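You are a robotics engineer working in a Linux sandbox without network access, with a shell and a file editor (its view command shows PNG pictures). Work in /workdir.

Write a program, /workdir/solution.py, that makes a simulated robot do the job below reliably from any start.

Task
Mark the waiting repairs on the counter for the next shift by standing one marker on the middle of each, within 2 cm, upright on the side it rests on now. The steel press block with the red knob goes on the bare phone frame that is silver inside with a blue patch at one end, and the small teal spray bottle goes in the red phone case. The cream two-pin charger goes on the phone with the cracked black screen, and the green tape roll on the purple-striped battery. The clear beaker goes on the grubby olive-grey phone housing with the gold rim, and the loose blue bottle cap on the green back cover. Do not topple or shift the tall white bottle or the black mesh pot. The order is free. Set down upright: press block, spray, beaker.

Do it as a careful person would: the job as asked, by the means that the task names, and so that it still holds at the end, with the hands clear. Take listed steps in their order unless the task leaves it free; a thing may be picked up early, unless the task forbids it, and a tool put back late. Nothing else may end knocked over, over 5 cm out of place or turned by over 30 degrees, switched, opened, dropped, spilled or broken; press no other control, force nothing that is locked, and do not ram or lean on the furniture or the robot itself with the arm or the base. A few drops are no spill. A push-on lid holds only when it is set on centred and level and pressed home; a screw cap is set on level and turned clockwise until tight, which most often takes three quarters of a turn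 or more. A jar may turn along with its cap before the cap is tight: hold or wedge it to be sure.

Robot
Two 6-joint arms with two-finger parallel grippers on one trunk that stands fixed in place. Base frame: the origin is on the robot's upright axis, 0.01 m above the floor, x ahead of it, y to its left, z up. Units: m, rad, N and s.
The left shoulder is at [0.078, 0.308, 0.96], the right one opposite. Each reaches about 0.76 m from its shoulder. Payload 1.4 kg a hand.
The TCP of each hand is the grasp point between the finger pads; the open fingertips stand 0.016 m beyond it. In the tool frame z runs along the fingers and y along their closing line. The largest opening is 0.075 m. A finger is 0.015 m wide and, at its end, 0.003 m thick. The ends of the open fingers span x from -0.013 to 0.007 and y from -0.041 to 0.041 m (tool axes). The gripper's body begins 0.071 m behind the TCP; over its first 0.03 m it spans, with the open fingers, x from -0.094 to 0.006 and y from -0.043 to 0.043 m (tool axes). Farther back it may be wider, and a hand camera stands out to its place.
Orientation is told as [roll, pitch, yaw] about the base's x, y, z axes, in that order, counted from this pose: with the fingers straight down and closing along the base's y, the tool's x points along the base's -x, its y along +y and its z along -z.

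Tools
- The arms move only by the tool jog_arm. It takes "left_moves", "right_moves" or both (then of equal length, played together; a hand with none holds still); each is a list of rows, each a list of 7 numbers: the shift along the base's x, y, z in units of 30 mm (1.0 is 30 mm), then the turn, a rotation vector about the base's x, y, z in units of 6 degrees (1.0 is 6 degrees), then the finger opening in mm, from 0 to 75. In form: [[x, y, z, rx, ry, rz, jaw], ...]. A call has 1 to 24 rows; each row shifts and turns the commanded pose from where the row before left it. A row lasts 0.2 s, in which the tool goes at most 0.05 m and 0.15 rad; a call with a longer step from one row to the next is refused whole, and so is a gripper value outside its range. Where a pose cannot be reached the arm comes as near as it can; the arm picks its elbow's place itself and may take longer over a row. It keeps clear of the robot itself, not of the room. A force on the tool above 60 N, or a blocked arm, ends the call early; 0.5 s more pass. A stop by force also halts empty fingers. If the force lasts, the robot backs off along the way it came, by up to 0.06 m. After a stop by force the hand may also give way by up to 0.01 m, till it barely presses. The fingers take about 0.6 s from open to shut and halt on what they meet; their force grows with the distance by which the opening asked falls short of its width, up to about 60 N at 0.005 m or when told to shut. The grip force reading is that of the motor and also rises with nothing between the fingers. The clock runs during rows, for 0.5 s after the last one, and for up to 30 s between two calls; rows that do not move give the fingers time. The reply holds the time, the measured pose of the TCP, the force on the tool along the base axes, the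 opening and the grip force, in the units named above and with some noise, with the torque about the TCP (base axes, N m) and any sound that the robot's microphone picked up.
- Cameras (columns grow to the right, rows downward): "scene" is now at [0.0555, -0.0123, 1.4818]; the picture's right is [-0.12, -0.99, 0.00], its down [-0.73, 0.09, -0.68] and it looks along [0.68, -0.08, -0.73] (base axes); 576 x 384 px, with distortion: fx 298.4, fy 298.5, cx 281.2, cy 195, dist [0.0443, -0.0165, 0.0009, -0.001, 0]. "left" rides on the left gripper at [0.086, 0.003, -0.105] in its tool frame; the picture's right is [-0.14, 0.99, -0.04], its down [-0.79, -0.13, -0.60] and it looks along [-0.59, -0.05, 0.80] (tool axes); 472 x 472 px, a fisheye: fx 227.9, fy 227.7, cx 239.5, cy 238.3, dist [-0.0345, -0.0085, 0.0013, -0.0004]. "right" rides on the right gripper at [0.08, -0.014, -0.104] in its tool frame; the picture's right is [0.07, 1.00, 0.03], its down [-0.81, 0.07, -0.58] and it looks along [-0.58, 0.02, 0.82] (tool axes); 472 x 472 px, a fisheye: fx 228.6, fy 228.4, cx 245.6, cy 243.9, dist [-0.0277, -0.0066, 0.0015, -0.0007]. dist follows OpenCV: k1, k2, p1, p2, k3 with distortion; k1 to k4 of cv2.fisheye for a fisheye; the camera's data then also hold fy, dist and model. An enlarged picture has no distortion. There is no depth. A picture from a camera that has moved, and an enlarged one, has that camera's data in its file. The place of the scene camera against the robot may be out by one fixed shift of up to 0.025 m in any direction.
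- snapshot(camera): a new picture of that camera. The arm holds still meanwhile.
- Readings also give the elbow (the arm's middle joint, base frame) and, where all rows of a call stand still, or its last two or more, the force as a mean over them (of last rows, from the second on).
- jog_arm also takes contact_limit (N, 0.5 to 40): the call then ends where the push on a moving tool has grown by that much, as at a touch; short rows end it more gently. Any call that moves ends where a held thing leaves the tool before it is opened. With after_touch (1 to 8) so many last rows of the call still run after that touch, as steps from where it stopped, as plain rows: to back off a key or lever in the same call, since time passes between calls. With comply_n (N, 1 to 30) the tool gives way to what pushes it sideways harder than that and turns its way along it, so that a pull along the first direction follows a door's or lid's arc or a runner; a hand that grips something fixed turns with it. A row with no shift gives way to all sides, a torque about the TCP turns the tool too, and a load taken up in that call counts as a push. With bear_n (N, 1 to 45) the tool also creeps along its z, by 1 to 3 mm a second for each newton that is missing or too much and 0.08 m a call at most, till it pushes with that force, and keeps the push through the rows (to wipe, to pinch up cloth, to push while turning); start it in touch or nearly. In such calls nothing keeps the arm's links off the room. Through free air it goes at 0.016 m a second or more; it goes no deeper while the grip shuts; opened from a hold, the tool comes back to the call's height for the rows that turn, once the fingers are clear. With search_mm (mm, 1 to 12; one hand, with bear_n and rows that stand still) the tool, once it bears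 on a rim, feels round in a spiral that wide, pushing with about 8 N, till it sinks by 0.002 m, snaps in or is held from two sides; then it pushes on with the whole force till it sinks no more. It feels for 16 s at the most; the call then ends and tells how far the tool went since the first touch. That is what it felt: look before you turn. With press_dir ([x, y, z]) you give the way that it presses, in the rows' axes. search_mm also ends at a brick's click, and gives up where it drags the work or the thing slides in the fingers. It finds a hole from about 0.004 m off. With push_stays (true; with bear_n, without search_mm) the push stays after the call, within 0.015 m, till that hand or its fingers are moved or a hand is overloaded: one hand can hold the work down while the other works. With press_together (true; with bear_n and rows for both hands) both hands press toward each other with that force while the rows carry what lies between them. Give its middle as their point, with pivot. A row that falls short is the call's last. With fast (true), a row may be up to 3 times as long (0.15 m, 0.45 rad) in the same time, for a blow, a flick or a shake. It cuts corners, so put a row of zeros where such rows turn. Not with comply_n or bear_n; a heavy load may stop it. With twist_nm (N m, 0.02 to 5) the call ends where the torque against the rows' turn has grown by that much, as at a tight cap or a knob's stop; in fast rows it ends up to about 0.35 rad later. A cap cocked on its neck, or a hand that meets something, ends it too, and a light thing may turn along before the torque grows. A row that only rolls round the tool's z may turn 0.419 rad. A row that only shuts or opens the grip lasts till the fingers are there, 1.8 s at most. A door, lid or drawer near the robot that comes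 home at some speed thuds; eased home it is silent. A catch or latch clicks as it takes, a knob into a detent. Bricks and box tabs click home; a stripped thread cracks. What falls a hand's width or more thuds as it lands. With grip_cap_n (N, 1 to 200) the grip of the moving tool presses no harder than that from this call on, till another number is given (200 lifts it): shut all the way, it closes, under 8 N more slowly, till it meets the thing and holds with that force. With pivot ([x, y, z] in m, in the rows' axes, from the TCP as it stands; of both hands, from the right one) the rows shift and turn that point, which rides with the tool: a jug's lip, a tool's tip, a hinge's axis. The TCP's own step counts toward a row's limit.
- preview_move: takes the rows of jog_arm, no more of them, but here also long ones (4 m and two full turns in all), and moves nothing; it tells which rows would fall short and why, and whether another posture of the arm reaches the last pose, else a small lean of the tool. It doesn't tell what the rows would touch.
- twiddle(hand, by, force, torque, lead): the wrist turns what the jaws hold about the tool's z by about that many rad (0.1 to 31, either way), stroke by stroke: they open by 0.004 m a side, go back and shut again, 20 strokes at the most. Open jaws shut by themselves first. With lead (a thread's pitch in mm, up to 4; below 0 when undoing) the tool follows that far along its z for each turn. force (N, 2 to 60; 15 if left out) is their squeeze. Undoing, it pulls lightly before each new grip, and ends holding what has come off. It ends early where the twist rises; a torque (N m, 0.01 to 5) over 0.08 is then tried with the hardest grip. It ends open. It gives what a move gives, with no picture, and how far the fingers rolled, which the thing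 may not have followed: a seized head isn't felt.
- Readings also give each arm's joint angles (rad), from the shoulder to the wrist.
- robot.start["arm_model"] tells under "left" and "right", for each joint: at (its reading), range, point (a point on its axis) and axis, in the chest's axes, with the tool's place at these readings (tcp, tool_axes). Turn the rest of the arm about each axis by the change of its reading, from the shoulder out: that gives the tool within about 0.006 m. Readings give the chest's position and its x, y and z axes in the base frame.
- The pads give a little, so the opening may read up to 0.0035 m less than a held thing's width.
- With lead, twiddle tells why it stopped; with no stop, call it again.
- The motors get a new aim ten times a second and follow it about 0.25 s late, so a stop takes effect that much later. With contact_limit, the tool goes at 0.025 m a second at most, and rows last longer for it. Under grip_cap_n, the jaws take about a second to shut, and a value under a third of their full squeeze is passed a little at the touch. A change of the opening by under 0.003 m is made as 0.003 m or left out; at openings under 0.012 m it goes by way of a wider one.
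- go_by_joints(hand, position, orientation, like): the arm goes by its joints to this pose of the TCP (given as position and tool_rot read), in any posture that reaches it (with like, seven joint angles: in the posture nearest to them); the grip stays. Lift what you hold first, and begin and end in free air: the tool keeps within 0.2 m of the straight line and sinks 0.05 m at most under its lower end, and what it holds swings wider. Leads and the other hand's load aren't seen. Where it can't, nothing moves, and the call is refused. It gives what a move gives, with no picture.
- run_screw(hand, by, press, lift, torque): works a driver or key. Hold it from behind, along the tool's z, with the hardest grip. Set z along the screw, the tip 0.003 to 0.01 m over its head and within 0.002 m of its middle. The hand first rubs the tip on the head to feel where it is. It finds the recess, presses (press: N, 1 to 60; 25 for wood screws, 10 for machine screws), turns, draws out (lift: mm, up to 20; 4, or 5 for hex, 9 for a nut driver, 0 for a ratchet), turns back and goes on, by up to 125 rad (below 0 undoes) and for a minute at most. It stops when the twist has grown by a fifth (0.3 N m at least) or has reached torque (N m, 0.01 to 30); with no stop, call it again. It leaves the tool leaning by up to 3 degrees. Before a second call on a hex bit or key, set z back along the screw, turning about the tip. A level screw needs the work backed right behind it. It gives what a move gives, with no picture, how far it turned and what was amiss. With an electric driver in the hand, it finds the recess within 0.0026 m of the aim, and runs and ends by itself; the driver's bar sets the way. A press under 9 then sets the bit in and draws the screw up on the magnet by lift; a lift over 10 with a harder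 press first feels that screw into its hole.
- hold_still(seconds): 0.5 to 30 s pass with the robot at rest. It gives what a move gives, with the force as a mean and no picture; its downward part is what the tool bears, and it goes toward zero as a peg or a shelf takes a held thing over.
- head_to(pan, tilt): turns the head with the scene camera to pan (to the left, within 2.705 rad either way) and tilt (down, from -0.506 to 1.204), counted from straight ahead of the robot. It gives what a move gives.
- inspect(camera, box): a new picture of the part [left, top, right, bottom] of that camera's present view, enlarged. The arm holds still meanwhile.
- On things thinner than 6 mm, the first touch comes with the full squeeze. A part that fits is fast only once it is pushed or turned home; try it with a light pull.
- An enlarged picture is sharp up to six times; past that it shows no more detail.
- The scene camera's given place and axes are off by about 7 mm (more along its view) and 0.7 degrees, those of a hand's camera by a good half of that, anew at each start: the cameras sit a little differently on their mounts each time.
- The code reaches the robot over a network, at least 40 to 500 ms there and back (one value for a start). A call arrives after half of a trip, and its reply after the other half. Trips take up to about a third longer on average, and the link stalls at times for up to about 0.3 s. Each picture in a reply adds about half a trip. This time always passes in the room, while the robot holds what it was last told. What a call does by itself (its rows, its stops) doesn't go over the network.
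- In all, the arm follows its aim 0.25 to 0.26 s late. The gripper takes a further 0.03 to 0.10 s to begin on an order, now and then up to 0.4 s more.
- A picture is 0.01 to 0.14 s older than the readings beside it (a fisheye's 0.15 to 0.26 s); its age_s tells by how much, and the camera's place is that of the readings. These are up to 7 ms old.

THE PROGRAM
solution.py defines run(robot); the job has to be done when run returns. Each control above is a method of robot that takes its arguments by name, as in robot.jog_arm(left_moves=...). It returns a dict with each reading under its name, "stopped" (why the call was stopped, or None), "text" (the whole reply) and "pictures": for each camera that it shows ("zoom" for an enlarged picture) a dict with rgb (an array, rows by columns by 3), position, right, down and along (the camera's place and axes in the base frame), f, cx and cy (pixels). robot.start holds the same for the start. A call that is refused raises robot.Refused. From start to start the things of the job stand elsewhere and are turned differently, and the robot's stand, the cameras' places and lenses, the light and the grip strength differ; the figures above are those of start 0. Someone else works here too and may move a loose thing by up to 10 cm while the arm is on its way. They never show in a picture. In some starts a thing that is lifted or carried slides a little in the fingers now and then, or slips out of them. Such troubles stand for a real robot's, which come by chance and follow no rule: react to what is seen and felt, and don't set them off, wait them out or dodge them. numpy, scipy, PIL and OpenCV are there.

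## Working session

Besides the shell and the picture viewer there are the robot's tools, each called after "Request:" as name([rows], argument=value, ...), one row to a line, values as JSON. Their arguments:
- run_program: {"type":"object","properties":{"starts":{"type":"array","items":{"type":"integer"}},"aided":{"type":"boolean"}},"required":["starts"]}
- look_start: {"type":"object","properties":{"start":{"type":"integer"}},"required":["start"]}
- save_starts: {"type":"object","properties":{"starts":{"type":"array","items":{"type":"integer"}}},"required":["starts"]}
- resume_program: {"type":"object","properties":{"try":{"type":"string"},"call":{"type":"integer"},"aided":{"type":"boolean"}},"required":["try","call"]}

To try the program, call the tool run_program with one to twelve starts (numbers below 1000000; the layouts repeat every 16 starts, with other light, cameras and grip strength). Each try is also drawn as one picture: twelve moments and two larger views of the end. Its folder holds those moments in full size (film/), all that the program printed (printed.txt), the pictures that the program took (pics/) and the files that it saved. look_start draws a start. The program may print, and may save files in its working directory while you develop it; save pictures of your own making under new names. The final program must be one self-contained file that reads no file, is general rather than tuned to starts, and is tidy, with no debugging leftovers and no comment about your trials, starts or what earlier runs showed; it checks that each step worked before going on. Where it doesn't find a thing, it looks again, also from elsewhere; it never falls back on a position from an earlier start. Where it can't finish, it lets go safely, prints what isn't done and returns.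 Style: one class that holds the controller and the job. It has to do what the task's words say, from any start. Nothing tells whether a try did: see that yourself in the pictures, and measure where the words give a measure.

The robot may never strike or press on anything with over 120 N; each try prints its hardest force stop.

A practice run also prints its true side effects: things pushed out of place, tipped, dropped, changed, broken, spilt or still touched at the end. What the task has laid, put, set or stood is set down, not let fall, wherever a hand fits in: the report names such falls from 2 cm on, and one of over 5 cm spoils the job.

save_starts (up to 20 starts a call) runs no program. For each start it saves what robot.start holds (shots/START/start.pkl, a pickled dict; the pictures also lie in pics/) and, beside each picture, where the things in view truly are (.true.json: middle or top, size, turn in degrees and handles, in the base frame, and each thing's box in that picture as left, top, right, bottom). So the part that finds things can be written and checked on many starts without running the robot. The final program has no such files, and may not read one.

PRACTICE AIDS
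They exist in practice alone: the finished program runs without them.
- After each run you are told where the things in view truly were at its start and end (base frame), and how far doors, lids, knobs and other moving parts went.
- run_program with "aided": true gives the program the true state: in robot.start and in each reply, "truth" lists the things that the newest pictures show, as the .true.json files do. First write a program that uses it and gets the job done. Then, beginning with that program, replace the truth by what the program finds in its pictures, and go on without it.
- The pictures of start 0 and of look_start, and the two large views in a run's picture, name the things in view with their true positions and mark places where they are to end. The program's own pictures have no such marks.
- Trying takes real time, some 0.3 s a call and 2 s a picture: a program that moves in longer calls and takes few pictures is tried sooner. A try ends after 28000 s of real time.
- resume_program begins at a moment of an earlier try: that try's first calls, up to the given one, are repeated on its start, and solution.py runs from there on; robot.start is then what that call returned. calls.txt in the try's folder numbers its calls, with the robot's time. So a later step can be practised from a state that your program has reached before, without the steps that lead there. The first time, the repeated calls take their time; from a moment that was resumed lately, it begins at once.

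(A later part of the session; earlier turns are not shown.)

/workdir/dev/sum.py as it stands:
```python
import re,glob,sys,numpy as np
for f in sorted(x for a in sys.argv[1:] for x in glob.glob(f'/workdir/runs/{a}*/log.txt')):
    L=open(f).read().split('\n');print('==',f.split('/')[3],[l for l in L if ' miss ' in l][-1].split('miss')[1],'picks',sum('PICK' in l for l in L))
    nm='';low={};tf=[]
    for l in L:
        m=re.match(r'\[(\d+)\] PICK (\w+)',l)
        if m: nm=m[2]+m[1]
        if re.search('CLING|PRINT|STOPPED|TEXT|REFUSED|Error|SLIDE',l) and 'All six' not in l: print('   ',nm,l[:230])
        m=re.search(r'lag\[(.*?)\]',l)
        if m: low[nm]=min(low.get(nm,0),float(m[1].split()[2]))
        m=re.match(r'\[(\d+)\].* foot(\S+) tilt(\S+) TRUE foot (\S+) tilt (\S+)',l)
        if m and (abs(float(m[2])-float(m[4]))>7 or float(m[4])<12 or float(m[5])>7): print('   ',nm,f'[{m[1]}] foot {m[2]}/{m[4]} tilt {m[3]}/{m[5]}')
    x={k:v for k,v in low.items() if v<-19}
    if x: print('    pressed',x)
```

```bash
cd /workdir && python dev/sum.py 023; for d in runs/023*; do awk '/PICK charger/{p=1} /WITHDRAW/{p=0} p' $d/log.txt | grep -E "  load| plan" | tail -n +2 | sed -E 's/at\[[^]]*\]//; s/lag\[[^]]*\]//; s/F\[.*\] el/el/; s/err.*//' | sed -n '1p;$p' | tr '\n' ' '; echo; done
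```

```text
== 023_start84  bea3 tap4 cap0 spr1 cha5 blo3 TRUE bea5 tap4 cap1 spr2 cha5 blo5 picks 6
== 023_start88  bea4 tap13 cap2 spr0 cha2 blo3 TRUE bea4 tap13 cap1 spr1 cha4 blo1 picks 7
    beaker15 [22] PRINT beaker: something has been moved
== 023_start89  bea2 tap4 cap2 spr3 cha3 blo7 TRUE bea2 tap3 cap3 spr4 cha4 blo7 picks 6
== 023_start90  bea3 tap1 cap5 spr1 cha9 blo3 TRUE bea5 tap0 cap4 spr1 cha9 blo1 picks 6
== 023_start91  bea10 tap6 cap6 spr1 cha0 blo11 TRUE bea6 tap6 cap6 spr1 cha5 blo11 picks 6
== 023_start92  bea1 tap4 cap1 spr2 cha2 blo1 TRUE bea2 tap3 cap1 spr1 cha4 blo4 picks 7
    beaker15 [22] PRINT beaker: something has been moved
== 023_start93  bea6 tap3 cap5 spr1 cha6 blo7 TRUE bea7 tap3 cap4 spr1 cha6 blo3 picks 6
== 023_start94  bea3 tap2 cap3 spr5 cha7 blo1 TRUE bea5 tap2 cap3 spr5 cha7 blo0 picks 6
    beaker15 [34] foot 24.3/16 tilt 1.0/2
    beaker15 [40] foot 29.1/22 tilt 0.7/2
    beaker15 [42]   SLIDE 4.5
    tape62 [82]   SLIDE 6.0
    charger198 [222] foot 41.1/34 tilt 1.2/2
    charger198 [224] foot 33.8/26 tilt 0.9/2
[154]  plan charger right tilt36 h11>36  open0.054 cost -4.2,0.0,-3.4  [174]   load r   w39.4 g24.8 el0.96 foot40.5 tilt1.0 TRUE foot 39 tilt 1 
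[216]  plan charger right tilt18 h-5>12  open0.054 cost -4.4,0.0,-3.5  [237]   load r   w39.3 g21.1 el0.86 foot33.8 tilt0.8 TRUE foot 30 tilt 1 
[199]  plan charger right tilt18 h4>12  open0.054 cost -4.6,0.0,-3.7  [218]   load r   w39.4 g21.2 el1.06 foot41.3 tilt0.9 TRUE foot 41 tilt 1 
[195]  plan charger right tilt36 h5>36  open0.054 cost -4.2,0.0,-3.4  [214]   load r   w39.4 g22.0 el1.41 foot39.4 tilt0.7 TRUE foot 39 tilt 1 
[204]  plan charger right tilt18 h6>12  open0.054 cost -4.6,0.0,-3.8  [223]   load r   w39.2 g21.9 el1.08 foot39.5 tilt1.0 TRUE foot 40 tilt 1 
[216]  plan charger right tilt18 h21>12  open0.054 cost -4.6,0.0,-3.7  [236]   load r   w39.1 g25.6 el1.00 foot41.1 tilt1.2 TRUE foot 40 tilt 1 
[201]  plan charger right tilt36 h-12>36  open0.054 cost -4.2,0.0,-3.3  [222]   load r   w39.5 g22.4 el1.45 foot39.6 tilt0.8 TRUE foot 39 tilt 1 
[203]  plan charger right tilt18 h-13>30  open0.054 cost -4.4,0.0,-3.5  [224]   load r   w38.8 g20.8 el1.20 foot33.8 tilt0.9 TRUE foot 26 tilt 2 
```

```bash
cd /workdir && cp -r src dev/src_v5 && cat dev/mk.sh && wc -l src/* && cat src/10_head.py && cut -c1-200 src/20_models.py | head -80
```

```text
#!/bin/sh
# mk.sh [d]: writes solution.py (with dev hooks if d)
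cd /workdir && cat src/[0-9]*.py > dev/sol.py && cat dev/sol.py dev/hooks.py > dev/sold.py
if [ "$1" = d ]; then cp dev/sold.py solution.py; else cp dev/sol.py solution.py; fi
python -c "import ast;ast.parse(open('/workdir/solution.py').read())"
   73 src/10_head.py
  126 src/20_models.py
  386 src/30_vision.py
  173 src/40_arm.py
  212 src/50_plan.py
  382 src/60_job.py
 1352 total
"""Stand one marker on each waiting repair.

The head camera maps the counter by fitting solid models of the things to a top-down mosaic.
Near a thing, the hand camera is fitted to that map, which tells where the soft arm truly is.
Grasps are chosen by reach and clearance, things are set down by touch, and every result is
measured in a new map before the job goes on.
"""
from types import SimpleNamespace as Record

import cv2
import numpy as np
from scipy.spatial.transform import Rotation

UP = np.array([0.0, 0.0, 1.0])


# ---------------------------------------------------------------- geometry

def turn(vector):
    return Rotation.from_rotvec(vector).as_matrix()


def turn_vector(matrix):
    return Rotation.from_matrix(matrix).as_rotvec()


def yawed(angle):
    return turn(np.multiply.outer(angle, UP))


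def unit(v):
    return v / (np.linalg.norm(v, axis=-1, keepdims=True) + 1e-12)


def ramp(x, low, high):
    return np.clip((x - low) / (high - low), 0, 1)


def grid(*axes):
    return np.stack(np.meshgrid(*axes, indexing="ij"), -1).reshape(-1, len(axes))


def changed(record, **fields):
    return Record(**{**vars(record), **fields})


def circle(radius, z, count=32):
    a = np.arange(count) * 2 * np.pi / count
    return np.c_[radius * np.cos(a), radius * np.sin(a), np.full(count, z)]


def lathe(*profile):
    """Corners of a convex solid of revolution, from (radius, z) pairs."""
    return np.vstack([circle(radius, z) for radius, z in profile])


def slab(width, length, height, corner, bevel=0.0):
    """Corners of a box with rounded upright edges and a bevelled top and foot."""
    arc = circle(1, 0, 24) @ yawed(np.pi / 24)
    middles = np.sign(arc) * [width / 2 - corner, length / 2 - corner, 0]
    layers = {(corner - bevel, 0), (corner, bevel), (corner, height - bevel), (corner - bevel, height)}
    return np.vstack([middles + radius * arc + z * UP for radius, z in sorted(layers)])


def patch(x0, x1, y0, y1, z, step=0.014):
    return grid(np.linspace(x0, x1, 2 + int((x1 - x0) / step)),
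                np.linspace(y0, y1, 2 + int((y1 - y0) / step)), [z])


def border(width, length, z):
    points = patch(-width / 2, width / 2, -length / 2, length / 2, z)
    return points[(np.abs(points[:, :2]) / [width, length]).max(1) > 0.499]


# ---------------------------------------------------------------- what the things look like
# A model has convex parts, each with the colour that sets it off from its surroundings, and
# cues: groups of points where a colour is expected (weight above 0) or not (below 0).

def flat_model(width, length, height, corner, colour, edge="cool", bevel=0.0007, seat=None, marks=()):
    x, y = width / 2 - 0.006, length / 2 - 0.006
    inside = patch(-x, x, -y, y, height, 0.02)
    around = border(width + 0.016 + height / 2, length + 0.016 + height / 2, height / 2)
    share = (1 - sum(weight for _, _, weight in marks)) / 2
    return Record(parts=[(slab(width, length, height, corner, bevel), edge)],
                  cues=[(inside, colour, share), (inside, "solid", share), (around, "solid", -0.45), *marks],
                  yaws=np.radians(np.arange(0, 360 if marks else 180, 7.5)), seat=seat or height)


def round_model(radius, height, colour, inside):
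    return Record(parts=[(lathe((radius, 0), (radius, height - 0.001), (radius - 0.001, height)), colour)],
                  cues=[(inside, colour, 1), (circle(radius + 0.016, height / 2, 16), colour, -1)],
                  yaws=[0.0])


def beaker_model():
    rim = circle(0.0349, 0.0935, 48)
    rim[:, :2] *= 1 + 0.14 * ramp(np.abs(np.arctan2(rim[:, 1:2], rim[:, :1])), 0.42, 0) ** 1.5
    return Record(parts=[(rim, "line"), (lathe((0.034, 0), (0.036, 0.095)), None)],
                  cues=[(rim, "near line", 1), (circle(0.026, 0.094, 16), "near line", -0.35),
                        (circle(0.044, 0.094, 16), "near line", -0.35)],
                  yaws=np.radians(np.arange(0, 360, 15)))


def spray_model():
    body = lathe((0.017, 0), (0.019, 0.003), (0.019, 0.088), (0.017, 0.098), (0.011, 0.106))
    return Record(parts=[(body, "pale"), (lathe((0.011, 0.106), (0.011, 0.122)), "pale"),
                         (lathe((0.0075, 0.122), (0.0075, 0.14)), "pale")],
                  cues=[(np.vstack([circle(0.008, z, 6) for z in (0.062, 0.074, 0.085)]), "teal", 0.55),
                        (np.vstack([circle(0.008, z, 6) for z in (0.01, 0.03)]), "pale", 0.2),
                        (grid([0], [0], [0.112, 0.122, 0.13, 0.137]), "white", 0.25),
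                        (circle(0.05, 0.075, 12), "teal", -0.6)],
                  yaws=[0.0])


def block_model():
    knob = lathe((0.0088, 0.024), (0.014, 0.0295), (0.016, 0.0375), (0.0147, 0.0437), (0.0105, 0.05))
    return Record(parts=[(knob, "red"), (slab(0.064, 0.048, 0.014, 0.002, 0.0008), "cool")],
                  cues=[(np.vstack([circle(0.01, 0.038, 8), circle(0.004, 0.038, 4)]), "red", 0.6),
                        (border(0.056, 0.04, 0.01), "solid", 0.25), (border(0.056, 0.04, 0.01), "grey", 0.15),
                        (circle(0.026, 0.038, 12), "red", -0.6), (border(0.082, 0.066, 0.007), "solid", -0.2)],
                  yaws=np.radians(np.arange(0, 180, 10)))


def charger_model():
    pins = grid([0.025, 0.029, 0.033], [-0.0095, 0.0095], [0.012])
    return Record(parts=[(slab(0.039, 0.03, 0.024, 0.003, 0.0015), "pale"),
                         *((slab(0.017, 0.004, 0.004, 0.001) + [0.0285, y, 0.01], None) for y in pins[:2, 1])],
                  cues=[(patch(-0.016, 0.016, -0.011, 0.011, 0.024, 0.01), "cream", 0.6),
                        (patch(-0.016, 0.016, -0.011, 0.011, 0.004, 0.02), "solid", 0.25),
                        (pins, "near streak", 0.15), (pins * [-1, 1, 1], "near streak", -0.1),
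                        (border(0.072, 0.062, 0.014), "cream", -0.8)],
                  yaws=np.radians(np.arange(0, 360, 10)))


def bottle_model():
    return Record(parts=[(lathe((0.028, 0), (0.0315, 0.006), (0.0315, 0.127), (0.0265, 0.145), (0.016, 0.16)), "pale"),
                         (lathe((0.016, 0.16), (0.016, 0.176)), "pale")],
                  cues=[(np.vstack([circle(0.02, z, 6) for z in (0.01, 0.035, 0.105, 0.13)]), "grey", 0.5),
                        (circle(0.012, 0.125, 6), "white", 0.3),
                        (grid([-0.03], [-0.008, 0, 0.008], [0.097]), "near blue", 0.2),
                        (grid([0], [-0.05, 0.05], [0.02, 0.06, 0.1, 0.14]), "grey", -0.5),
                        (grid([-0.04], [-0.01, 0.01], [0]), "grey", -0.2)],
                  yaws=[0.0])


def pot_model():
    return Record(parts=[(lathe((0.039, 0), (0.041, 0.1)), "dark")],
                  cues=[(np.vstack([circle(0.03, 0.003, 12), circle(0.012, 0.003, 4)]), "dark", 0.6),
                        (circle(0.02, 0.09, 12), "near line", 0.4), (circle(0.052, 0, 16), "dark", -0.5)],
                  yaws=[0.0])


MODELS = {
```

```bash
cd /workdir && cat src/30_vision.py
```

```text
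# ---------------------------------------------------------------- pictures

def view_of(picture):
    return Record(rgb=picture["rgb"], pos=np.array(picture["position"], float),
                  axes=np.array([picture["right"], picture["down"], picture["along"]], float),
                  focal=np.array([picture["f"], picture.get("fy", picture["f"])]),
                  centre=np.array([picture["cx"], picture["cy"]]),
                  fisheye=picture["dist"] if picture.get("model") == "fisheye" else None)


def project(view, points):
    local = (points - view.pos) @ view.axes.T
    if view.fisheye is None:
        return local[..., :2] / np.maximum(local[..., 2:], 1e-4) * view.focal + view.centre
    off_axis = np.linalg.norm(local[..., :2], axis=-1, keepdims=True) + 1e-12
    angle = np.minimum(np.arctan2(off_axis, local[..., 2:]), 1.6)
    bent = angle * np.polyval([*view.fisheye[::-1], 1], angle ** 2)
    return local[..., :2] * bent / off_axis * view.focal + view.centre


def sample(image, pixels):
    """Bilinear samples, with bytes scaled to 0..1; zero outside the picture."""
    flat = pixels.reshape(-1, 2).astype(np.float32)
    rows = np.pad(flat, ((0, 1024 - len(flat) % 1024), (0, 0))).reshape(-1, 1024, 2)
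    values = cv2.remap(image, rows, None, cv2.INTER_LINEAR) / np.float32(255 if image.dtype == np.uint8 else 1)
    return values.reshape(-1, *image.shape[2:])[:len(flat)].reshape(pixels.shape[:-1] + image.shape[2:])


def ray_matrix(view):
    """Takes a direction to a pinhole picture's homogeneous pixel."""
    return np.array([[view.focal[0], 0, view.centre[0]], [0, view.focal[1], view.centre[1]], [0, 0, 1]]) @ view.axes


def mosaic(tiles, drop=0.675, ahead=(0.2, 1.25), aside=0.72):
    """Joins enlarged head pictures into one that looks straight down, at about 1 mm a pixel."""
    size = int((ahead[1] - ahead[0]) * 1000), int(aside * 2000)
    view = Record(rgb=np.zeros((*size, 3), np.uint8), pos=tiles[0].pos, fisheye=None,
                  axes=np.array([[0, -1, 0], [-1, 0, 0], [0, 0, -1.0]]),
                  focal=np.full(2, drop * 1000), centre=np.array([aside, ahead[1]]) * 1000)
    depth = np.zeros(size, np.float32)
    for tile in tiles:
        warp = ray_matrix(view) @ np.linalg.inv(ray_matrix(tile))
        rows, columns = np.indices(tile.rgb.shape[:2], np.float32)
        inset = cv2.warpPerspective(np.min([rows, columns, rows[::-1], columns[:, ::-1]], 0), warp, size[::-1])
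        warped = cv2.warpPerspective(tile.rgb, warp, size[::-1], flags=cv2.INTER_CUBIC, borderMode=cv2.BORDER_REPLICATE)
        view.rgb = np.where((inset > depth)[..., None], warped, view.rgb)
        depth = np.maximum(depth, inset)
    return read_colours(view, depth > 0)


def balanced(rgb, shown):
    """Red and blue against green, freed of the camera's cast, and lightness against the counter's wood."""
    red, green, blue = cv2.split(cv2.GaussianBlur(rgb.astype(np.float32) + 6, (0, 0), 0.8))
    a, b, light = np.log(red / green), np.log(blue / green), (red + green + blue) / 3
    woody = shown & (a > 0.2) & (b < -0.3)
    light = light / np.percentile(light[woody if woody.sum() > 500 else shown], 60)
    cast = np.array([0.02, -0.04])
    for width in (0.22, 0.14, 0.1):
        neutral = shown & (light > 1.05) & (np.hypot(a - cast[0], b - cast[1]) < width)
        if neutral.sum() > 200:
            cast = np.array([np.median(a[neutral]), np.median(b[neutral])])
    return a - float(cast[0]), b - float(cast[1]), light


def read_colours(view, shown):
    """Adds a map for each named colour to a view, of which the shown part counts."""
    a, b, light = balanced(view.rgb, shown)
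    warm, leafy = (a - b) / 2 ** 0.5, -(a + b) / 6 ** 0.5
    hue, strength = np.degrees(np.arctan2(leafy, warm)), np.hypot(warm, leafy)

    def tone(middle, spread, least):
        off = np.abs((hue - middle + 180) % 360 - 180)
        return ramp(off, spread + 7, spread - 7) * ramp(strength, 0.7 * least, 1.3 * least)

    def disc(size):
        return cv2.getStructuringElement(cv2.MORPH_ELLIPSE, (size, size))

    grey = ramp(strength, 0.26, 0.15)
    recipes = {
        "solid": lambda: 1 - tone(4, 20, 0.3) * ramp(light, 0.25, 0.4),
        "red": lambda: ramp(a, 0.5, 0.75) * ramp(a + b, 0.3, 0.55),
        "green": lambda: tone(84, 36, 0.19),
        "jade": lambda: tone(132, 25, 0.11),
        "teal": lambda: tone(156, 24, 0.1) * ramp(light, 0.7, 1.0),
        "blue": lambda: tone(181, 20, 0.33),
        "purple": lambda: tone(-115, 32, 0.19),
        "grey": lambda: grey,
        "white": lambda: grey * ramp(light, 0.9, 1.25),
        "cream": lambda: grey * ramp(light, 0.8, 1.15) * ramp(warm, -0.01, 0.025),
        "olive": lambda: (ramp(strength, 0.33, 0.24) * ramp(warm, 0.02, 0.07)
                          * ramp(light, 0.35, 0.5) * ramp(light, 1.4, 1.1)),
        "black": lambda: grey * ramp(light, 0.95, 0.7),
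        "dark": lambda: ramp(light, 0.7, 0.45),
        "cool": lambda: ramp(warm, 0.62, 0.15),
        "pale": lambda: ramp(warm, 0.62, 0.15) * ramp(light, 0.35, 0.75),
        "line": lambda: ramp(1 - light / cv2.morphologyEx(light, cv2.MORPH_CLOSE, disc(9)), 0.08, 0.4),
        "streak": lambda: ramp(cv2.morphologyEx(light - warm, cv2.MORPH_TOPHAT, disc(9)), 0.15, 0.5),
    }
    view.colours = {name: (255 * recipe()).astype(np.uint8) for name, recipe in recipes.items()}
    for name in ("line", "streak", "blue", "purple", "white"):
        view.colours["near " + name] = cv2.GaussianBlur(cv2.dilate(view.colours[name], disc(5)), (0, 0), 1)
    view.colours.update(shade=-np.log(light), chill=-warm)
    view.shades = cv2.merge([0.6 * light, warm * np.sqrt(light), 1.5 * leafy * np.sqrt(light)])
    view.shown = cv2.erode(shown.astype(np.float32), disc(5))
    return view


# ---------------------------------------------------------------- fitting models to pictures

def cue_score(view, name, locate):
    """How well the colours suit a model, for each of the placements that locate() makes."""
    total = 0
    for points, colour, weight in MODELS[name].cues:
        pixels = project(view, locate(points))
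        shown = sample(view.shown, pixels)
        found = (sample(view.colours[colour], pixels) * shown).sum(-1)
        total = total + weight * found / np.maximum(shown.sum(-1), 0.4 * len(points))
    return total


def search(view, name, spots, count=3):
    """The likeliest upright placements of a thing among the spots, well apart, best first."""
    model = MODELS[name]
    points, colour, _ = model.cues[0]
    core = points[np.argsort(np.hypot(points[:, 0], points[:, 1]))[:max(12, len(points) // 3)]]
    spots = spots[np.mean([sample(view.colours[colour], project(view, spots + point)) for point in core], 0) > 0.3]
    if not len(spots):
        return []
    scores = np.block([[cue_score(view, name, lambda p: batch[:, None] + p @ yawed(yaw).T)
                        for batch in np.array_split(spots, 1 + len(spots) // 1500)] for yaw in model.yaws])
    best = []
    for _ in range(count):
        yaw, spot = np.unravel_index(scores.argmax(), scores.shape)
        if scores[yaw, spot] < 0.3:
            break
        best.append(new_thing(name, spots[spot], model.yaws[yaw]))
        scores[:, np.linalg.norm(spots - spots[spot], axis=1) < 0.03] = 0
    return best


def contour(eye, corners):
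    """The corners of a convex solid that bound it as seen from the eye, in order."""
    along = unit(corners.mean(0) - eye)
    right = unit(np.cross(along, [0.1, 1, 0.2]) + 1e-6)
    local = (corners - eye) @ np.array([right, np.cross(along, right), along]).T
    flat = local[:, :2] / np.maximum(local[:, 2:], 1e-3)
    return corners[cv2.convexHull((1000 * flat).astype(np.float32), returnPoints=False)[:, 0]]


def trace(loop, step=0.003):
    """Evenly spaced points along a closed line, and its direction at each."""
    closed = np.vstack([loop, loop[:1]])
    run = np.r_[0, np.cumsum(np.linalg.norm(np.diff(closed, axis=0), axis=1))]
    at = np.linspace(0, run[-1], max(12, int(run[-1] / step)), endpoint=False)
    points, ahead = (np.stack([np.interp(s, run, c) for c in closed.T], 1) for s in (at, at + 1e-4))
    return points, unit(ahead - points)


def cover_mask(view, solids, grow=2):
    """Where convex solids hide the picture."""
    mask = np.zeros(view.rgb.shape[:2], np.float32)
    for corners in solids:
        if ((corners - view.pos) @ view.axes[2]).max() > 0:
            pixels = np.round(project(view, trace(contour(view.pos, corners))[0])).astype(np.int32)
            cv2.fillPoly(mask, [pixels], 1)
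            cv2.polylines(mask, [pixels], True, 1, 2 * grow + 1)
    return mask


def solids_of(things):
    return [placed(thing, corners) for thing in things for corners, _ in MODELS[thing.name].parts]


def in_front(view, thing, things):
    """The other things that can hide this one."""
    def distance(t):
        return np.linalg.norm((t.pos - view.pos)[:2])
    return [t for t in things if t.name != thing.name and t.name not in FLATS and t.name != "beaker"
            and (thing.name in FLATS or distance(t) < distance(thing))]


def outline(view, thing, things=(), weight=1.0):
    """The visible stretches of a thing's outline. Against another thing, any edge will do."""
    stretches = []
    parts = [(placed(thing, corners), colour) for corners, colour in MODELS[thing.name].parts if colour]
    others = solids_of(in_front(view, thing, things))
    backdrop = cover_mask(view, solids_of([t for t in things if t.name not in (thing.name, "beaker")]), 0)
    for solid, colour in parts:
        own = [] if colour == "red" else [other for other, _ in parts if other is not solid]
        points, along = trace(solid if colour == "line" else contour(view.pos, solid))
        pixels = project(view, points)
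        free = sample(view.shown * (1 - cover_mask(view, own + others)), pixels) > 0.9
        backed = (sample(backdrop, pixels) > 0.9) & (colour != "line")
        for chosen, kind in ((free & ~backed, colour), (free & backed, "any")):
            if chosen.any():
                stretches.append(Record(points=points[chosen], along=along[chosen], colour=kind,
                                        weight=weight, name=thing.name))
    return stretches


def find_edges(view, points, along, colour, reach):
    """Looks across an outline for the true edge: pixels, normals and how clear each edge is."""
    pixels = project(view, points)
    normals = unit(project(view, points + 1e-4 * along) - pixels)[:, ::-1] * [1, -1]
    offsets = np.arange(-reach - 3, reach + 3.1, 0.5)
    across = pixels[:, None] + offsets[:, None] * normals[:, None]
    shades = sample(view.shades, across)
    clarity = 3 * np.linalg.norm(shades[:, 8:-4] - shades[:, 4:-8], axis=-1)
    if colour == "line":
        member, level = sample(view.colours[colour], across), shades[..., 0] + 0.05
        clarity = 2 * member[:, 6:-6] * (1 - level[:, 6:-6] / np.minimum(level[:, :-12], level[:, 12:]))
    elif colour != "any":
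        member = sample(view.colours[colour], across)
        clarity *= ramp((member[:, :-12] + member[:, 3:-9] - member[:, 9:-3] - member[:, 12:]) / 2, 0.1, 0.6)
    clarity = clarity * (sample(view.shown, across)[:, 6:-6] > 0.9)
    offsets = offsets[6:-6]
    peaks = (clarity[:, 1:-1] >= clarity[:, :-2]) & (clarity[:, 1:-1] > clarity[:, 2:])
    favour = clarity[:, 1:-1] * peaks * np.exp(-0.7 * (offsets[1:-1] / reach) ** 2)
    rows, best = np.arange(len(points)), favour.argmax(1) + 1
    before, peak, after = (clarity[rows, best + k] for k in (-1, 0, 1))
    shift = offsets[best] + np.clip(0.25 * (after - before) / (2 * peak - before - after + 1e-6), -0.5, 0.5)
    return pixels + shift[:, None] * normals, normals, ramp(peak, 0.06, 0.3) * (favour.max(1) > 0)


def align(view, stretches, pivot, freedom, reaches, start=None):
    """The motion about the pivot (shift, turn, growth) that lays outlines on the picture's edges.

    freedom holds how large each of its seven numbers is expected to be. Also gives, for each
    thing, the share of its outline that found an edge.
    """
    def moved(points, m):
        return pivot + m[:3] + (1 + m[6]) * (points - pivot) @ turn(m[3:6]).T

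    freedom = np.array(freedom, float)
    free = np.flatnonzero(freedom)
    motion = np.zeros(7) if start is None else np.array(start, float)
    if not stretches:
        return motion, {}
    points = np.vstack([s.points for s in stretches])
    names = np.concatenate([[s.name] * len(s.points) for s in stretches])
    weights = np.concatenate([[s.weight] * len(s.points) for s in stretches])
    millimetre = 0.001 * view.focal[0] / np.linalg.norm(points - view.pos, axis=1)
    weights = weights / np.maximum(1, millimetre / 2) ** 2
    for reach in reaches:
        edges = [find_edges(view, moved(s.points, motion), s.along @ turn(motion[3:6]).T, s.colour, reach)
                 for s in stretches]
        goal, normals, clarity = (np.concatenate(part) for part in zip(*edges))

        def misses(m):
            return ((project(view, moved(points, m)) - goal) * normals).sum(1)

        for softness in (0.5, 0.3, 0.2):
            miss = misses(motion)
            slopes = np.stack([(misses(motion + 1e-5 * np.eye(7)[k]) - miss) / 1e-5 for k in free], 1)
            trust = 0.5 * weights * clarity / (1 + (miss / max(softness * reach, 0.8)) ** 2)
            prior = freedom[free] ** -2.0
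            motion[free] -= np.linalg.solve((slopes.T * trust) @ slopes + np.diag(prior),
                                            (slopes.T * trust) @ miss + prior * motion[free])
    met = (np.abs(misses(motion)) < np.maximum(1.8, 1.4 * millimetre)) & (clarity > 0.2)
    return motion, {str(name): float(met[names == name].mean()) for name in set(names)
                    if (names == name).sum() >= 10}


def edge_share(view, load):
    """How much of the outline of a marker in the hand, and of its label, lies on edges in the picture."""
    stretches = outline(view, load)
    for ring in LABEL_EDGES.get(load.name, ()):
        points, along = trace(placed(load, ring), 0.0015)
        facing = (unit(points - points.mean(0)) * unit(view.pos - points)).sum(1) > 0.3
        stretches.append(Record(points=points[facing], along=along[facing], colour="chill"))
    met, length = 0, 5
    for s in stretches:
        colour, weight = ("any", 1) if s.colour in ("cool", "pale") else (s.colour, 3)
        met += weight * find_edges(view, s.points, s.along, colour, 3)[2].sum()
        length += weight * len(s.points)
    return met / length


def slide_of(view, load, down, most):
    """How far a held marker has slid down in the fingers."""
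    slides = np.arange(-0.006, max(most, 0) + 0.003, 0.0015)
    shares = [edge_share(view, changed(load, pos=load.pos + slide * down)) for slide in slides]
    best = slides[np.argmax(np.convolve(shares, [0.25, 0.5, 0.25], "same") + 0.06 * (slides < 0.004))]
    return best if best > 0.004 else 0.0


def refine(view, thing, things=(), reaches=(8, 5, 3), growth=0.02):
    """The thing slid and turned on the counter to suit the picture, with its score and support."""
    for stage in (reaches, reaches[-1:]):
        spin = 0.15 if len(MODELS[thing.name].yaws) > 1 else 0
        motion, support = align(view, outline(view, thing, things), thing.pos,
                                [0.01, 0.01, 0, 0, 0, spin, growth], stage)
        thing = changed(thing, pos=thing.pos + motion[:3], rot=turn(motion[3:6]) @ thing.rot,
                        scale=float(np.clip(thing.scale * (1 + motion[6]), 0.9, 1.1)))
    open_view = changed(view, shown=view.shown * (1 - cover_mask(view, solids_of(in_front(view, thing, things)))))
    return changed(thing, support=support.get(thing.name, 0.0),
                   score=float(cue_score(open_view, thing.name, lambda p: placed(thing, p))))


def detect(view, name, world, near=False):
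    """Finds a thing: where the map has it if it is still there, else near there or anywhere on the counter."""
    def merit(thing):
        stayed = known is not None and np.linalg.norm((thing.pos - known.pos)[:2]) < 0.008
        return thing.score + 0.5 * thing.support + 0.15 * stayed

    def seated(thing):
        """Raised along the line of sight onto whatever flat thing lies under it."""
        rise = floor_under(thing, others, world.level) - thing.pos[2]
        sight = view.pos - placed(thing, MODELS[name].parts[0][0].mean(0))
        return changed(thing, pos=thing.pos + rise * np.r_[sight[:2] / max(sight[2], 0.1), 1])

    known, others = world.things.get(name), [t for t in world.things.values() if t.name != name]
    fits = []
    if known:
        fits.append(seated(refine(view, known, others, growth=0)))
        if fits[0].support > 0.78 and (fits[0].score > 0.65 or name in FLATS):
            return fits[0]
    step = 0.003 if name in ("beaker", "charger") else 0.005
    spots = grid(np.arange(0.3, 1.08 if name in LOOSE_FITS else 0.9, step), np.arange(-0.58, 0.65, step), [world.level])
    if near:
        spots = spots[np.linalg.norm(spots - known.pos, axis=1) < 0.125]
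    open_view = view
    if name in FLATS:
        for other in others:
            if other.name in FLATS:
                spots = spots[np.linalg.norm((spots - other.pos)[:, :2], axis=1) > 0.05]
        tall = solids_of([t for t in others if t.name not in FLATS])
        open_view = changed(view, shown=view.shown * (1 - cover_mask(view, tall)))
    for guess in search(open_view, name, spots):
        guess = changed(seated(guess), scale=known.scale if known else 1.0)
        fits.append(seated(refine(view, guess, others, growth=0 if world.scaled else 0.02)))
    best = max(fits, key=merit, default=None)
    return best if best and merit(best) > 0.95 and best.support > 0.4 else None


def clutter_of(view, things):
    """A view that keeps only a mask of what stands or lies among and behind the mapped things but is none of them."""
    front = min(things, key=lambda t: t.pos[0]).pos + [0.1, 0, 0]
    mask = cv2.medianBlur(view.colours["solid"], 7) * (view.shown > cover_mask(view, solids_of(things), 9))
    mask[int(project(view, front)[1]):] = 0
    return changed(view, rgb=None, colours=None, shades=None, shown=None, mask=cv2.blur(mask, (13, 13)))


def floor_under(thing, things, level):
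    """The height on which a thing stands."""
    if thing.name not in FLATS:
        for flat in things:
            if flat.name in FLATS and gap_to(flat, thing.pos * [1, 1, 0] + flat.pos * UP) < 0.002:
                return flat.pos[2] + MODELS[flat.name].seat
    return level


def seen_from(view, pivot, motion):
    """The camera moved so that the still world looks as if it had made the motion."""
    rot = turn(motion[3:6])
    return changed(view, pos=pivot + (view.pos - pivot - motion[:3]) @ rot, axes=view.axes @ rot)


def rough_motion(view, things, pivot, freedom):
    """The motion of the world about the pivot that best suits the things' colours."""
    rng = np.random.default_rng(0)
    seen = [t for t in things if sample(view.shown, project(view, placed(t, MODELS[t.name].cues[0][0]))).mean() > 0.3]
    mean, spread = np.zeros(6), np.diag(freedom ** 2)
    for _ in range(6):
        tries = rng.multivariate_normal(mean, spread, 400)
        rots = turn(tries[:, 3:]).transpose(0, 2, 1)
        scores = -0.02 * ((tries / freedom) ** 2).sum(1)
        for t in seen:
            scores += cue_score(view, t.name, lambda p: pivot + tries[:, None, :3] + (placed(t, p) - pivot) @ rots)
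        elite = tries[np.argsort(-scores)[:30]]
        mean, spread = elite.mean(0), np.cov(elite.T) + 0.15 * spread
    return np.r_[mean, 0]


def register(view, things, pivot, freedom, focus=None):
    """The true place of a hand camera on the map, and each thing's support from there."""
    fits = []
    for motion in (np.zeros(7), rough_motion(view, things, pivot, freedom)):
        for reaches, emphasis in (((10, 7, 4), 1), ((4, 3), 3)):
            there = seen_from(view, pivot, motion)
            stretches = [s for t in things for s in
                         outline(there, t, things, emphasis if t.name == focus else 0.2 if t.name in LOOSE_FITS else 1)]
            motion, support = align(view, stretches, pivot, [*freedom, 0], reaches, motion)
        fits.append((seen_from(view, pivot, motion), support))
    return max(fits, key=lambda fit: sum(fit[1].values()))
```

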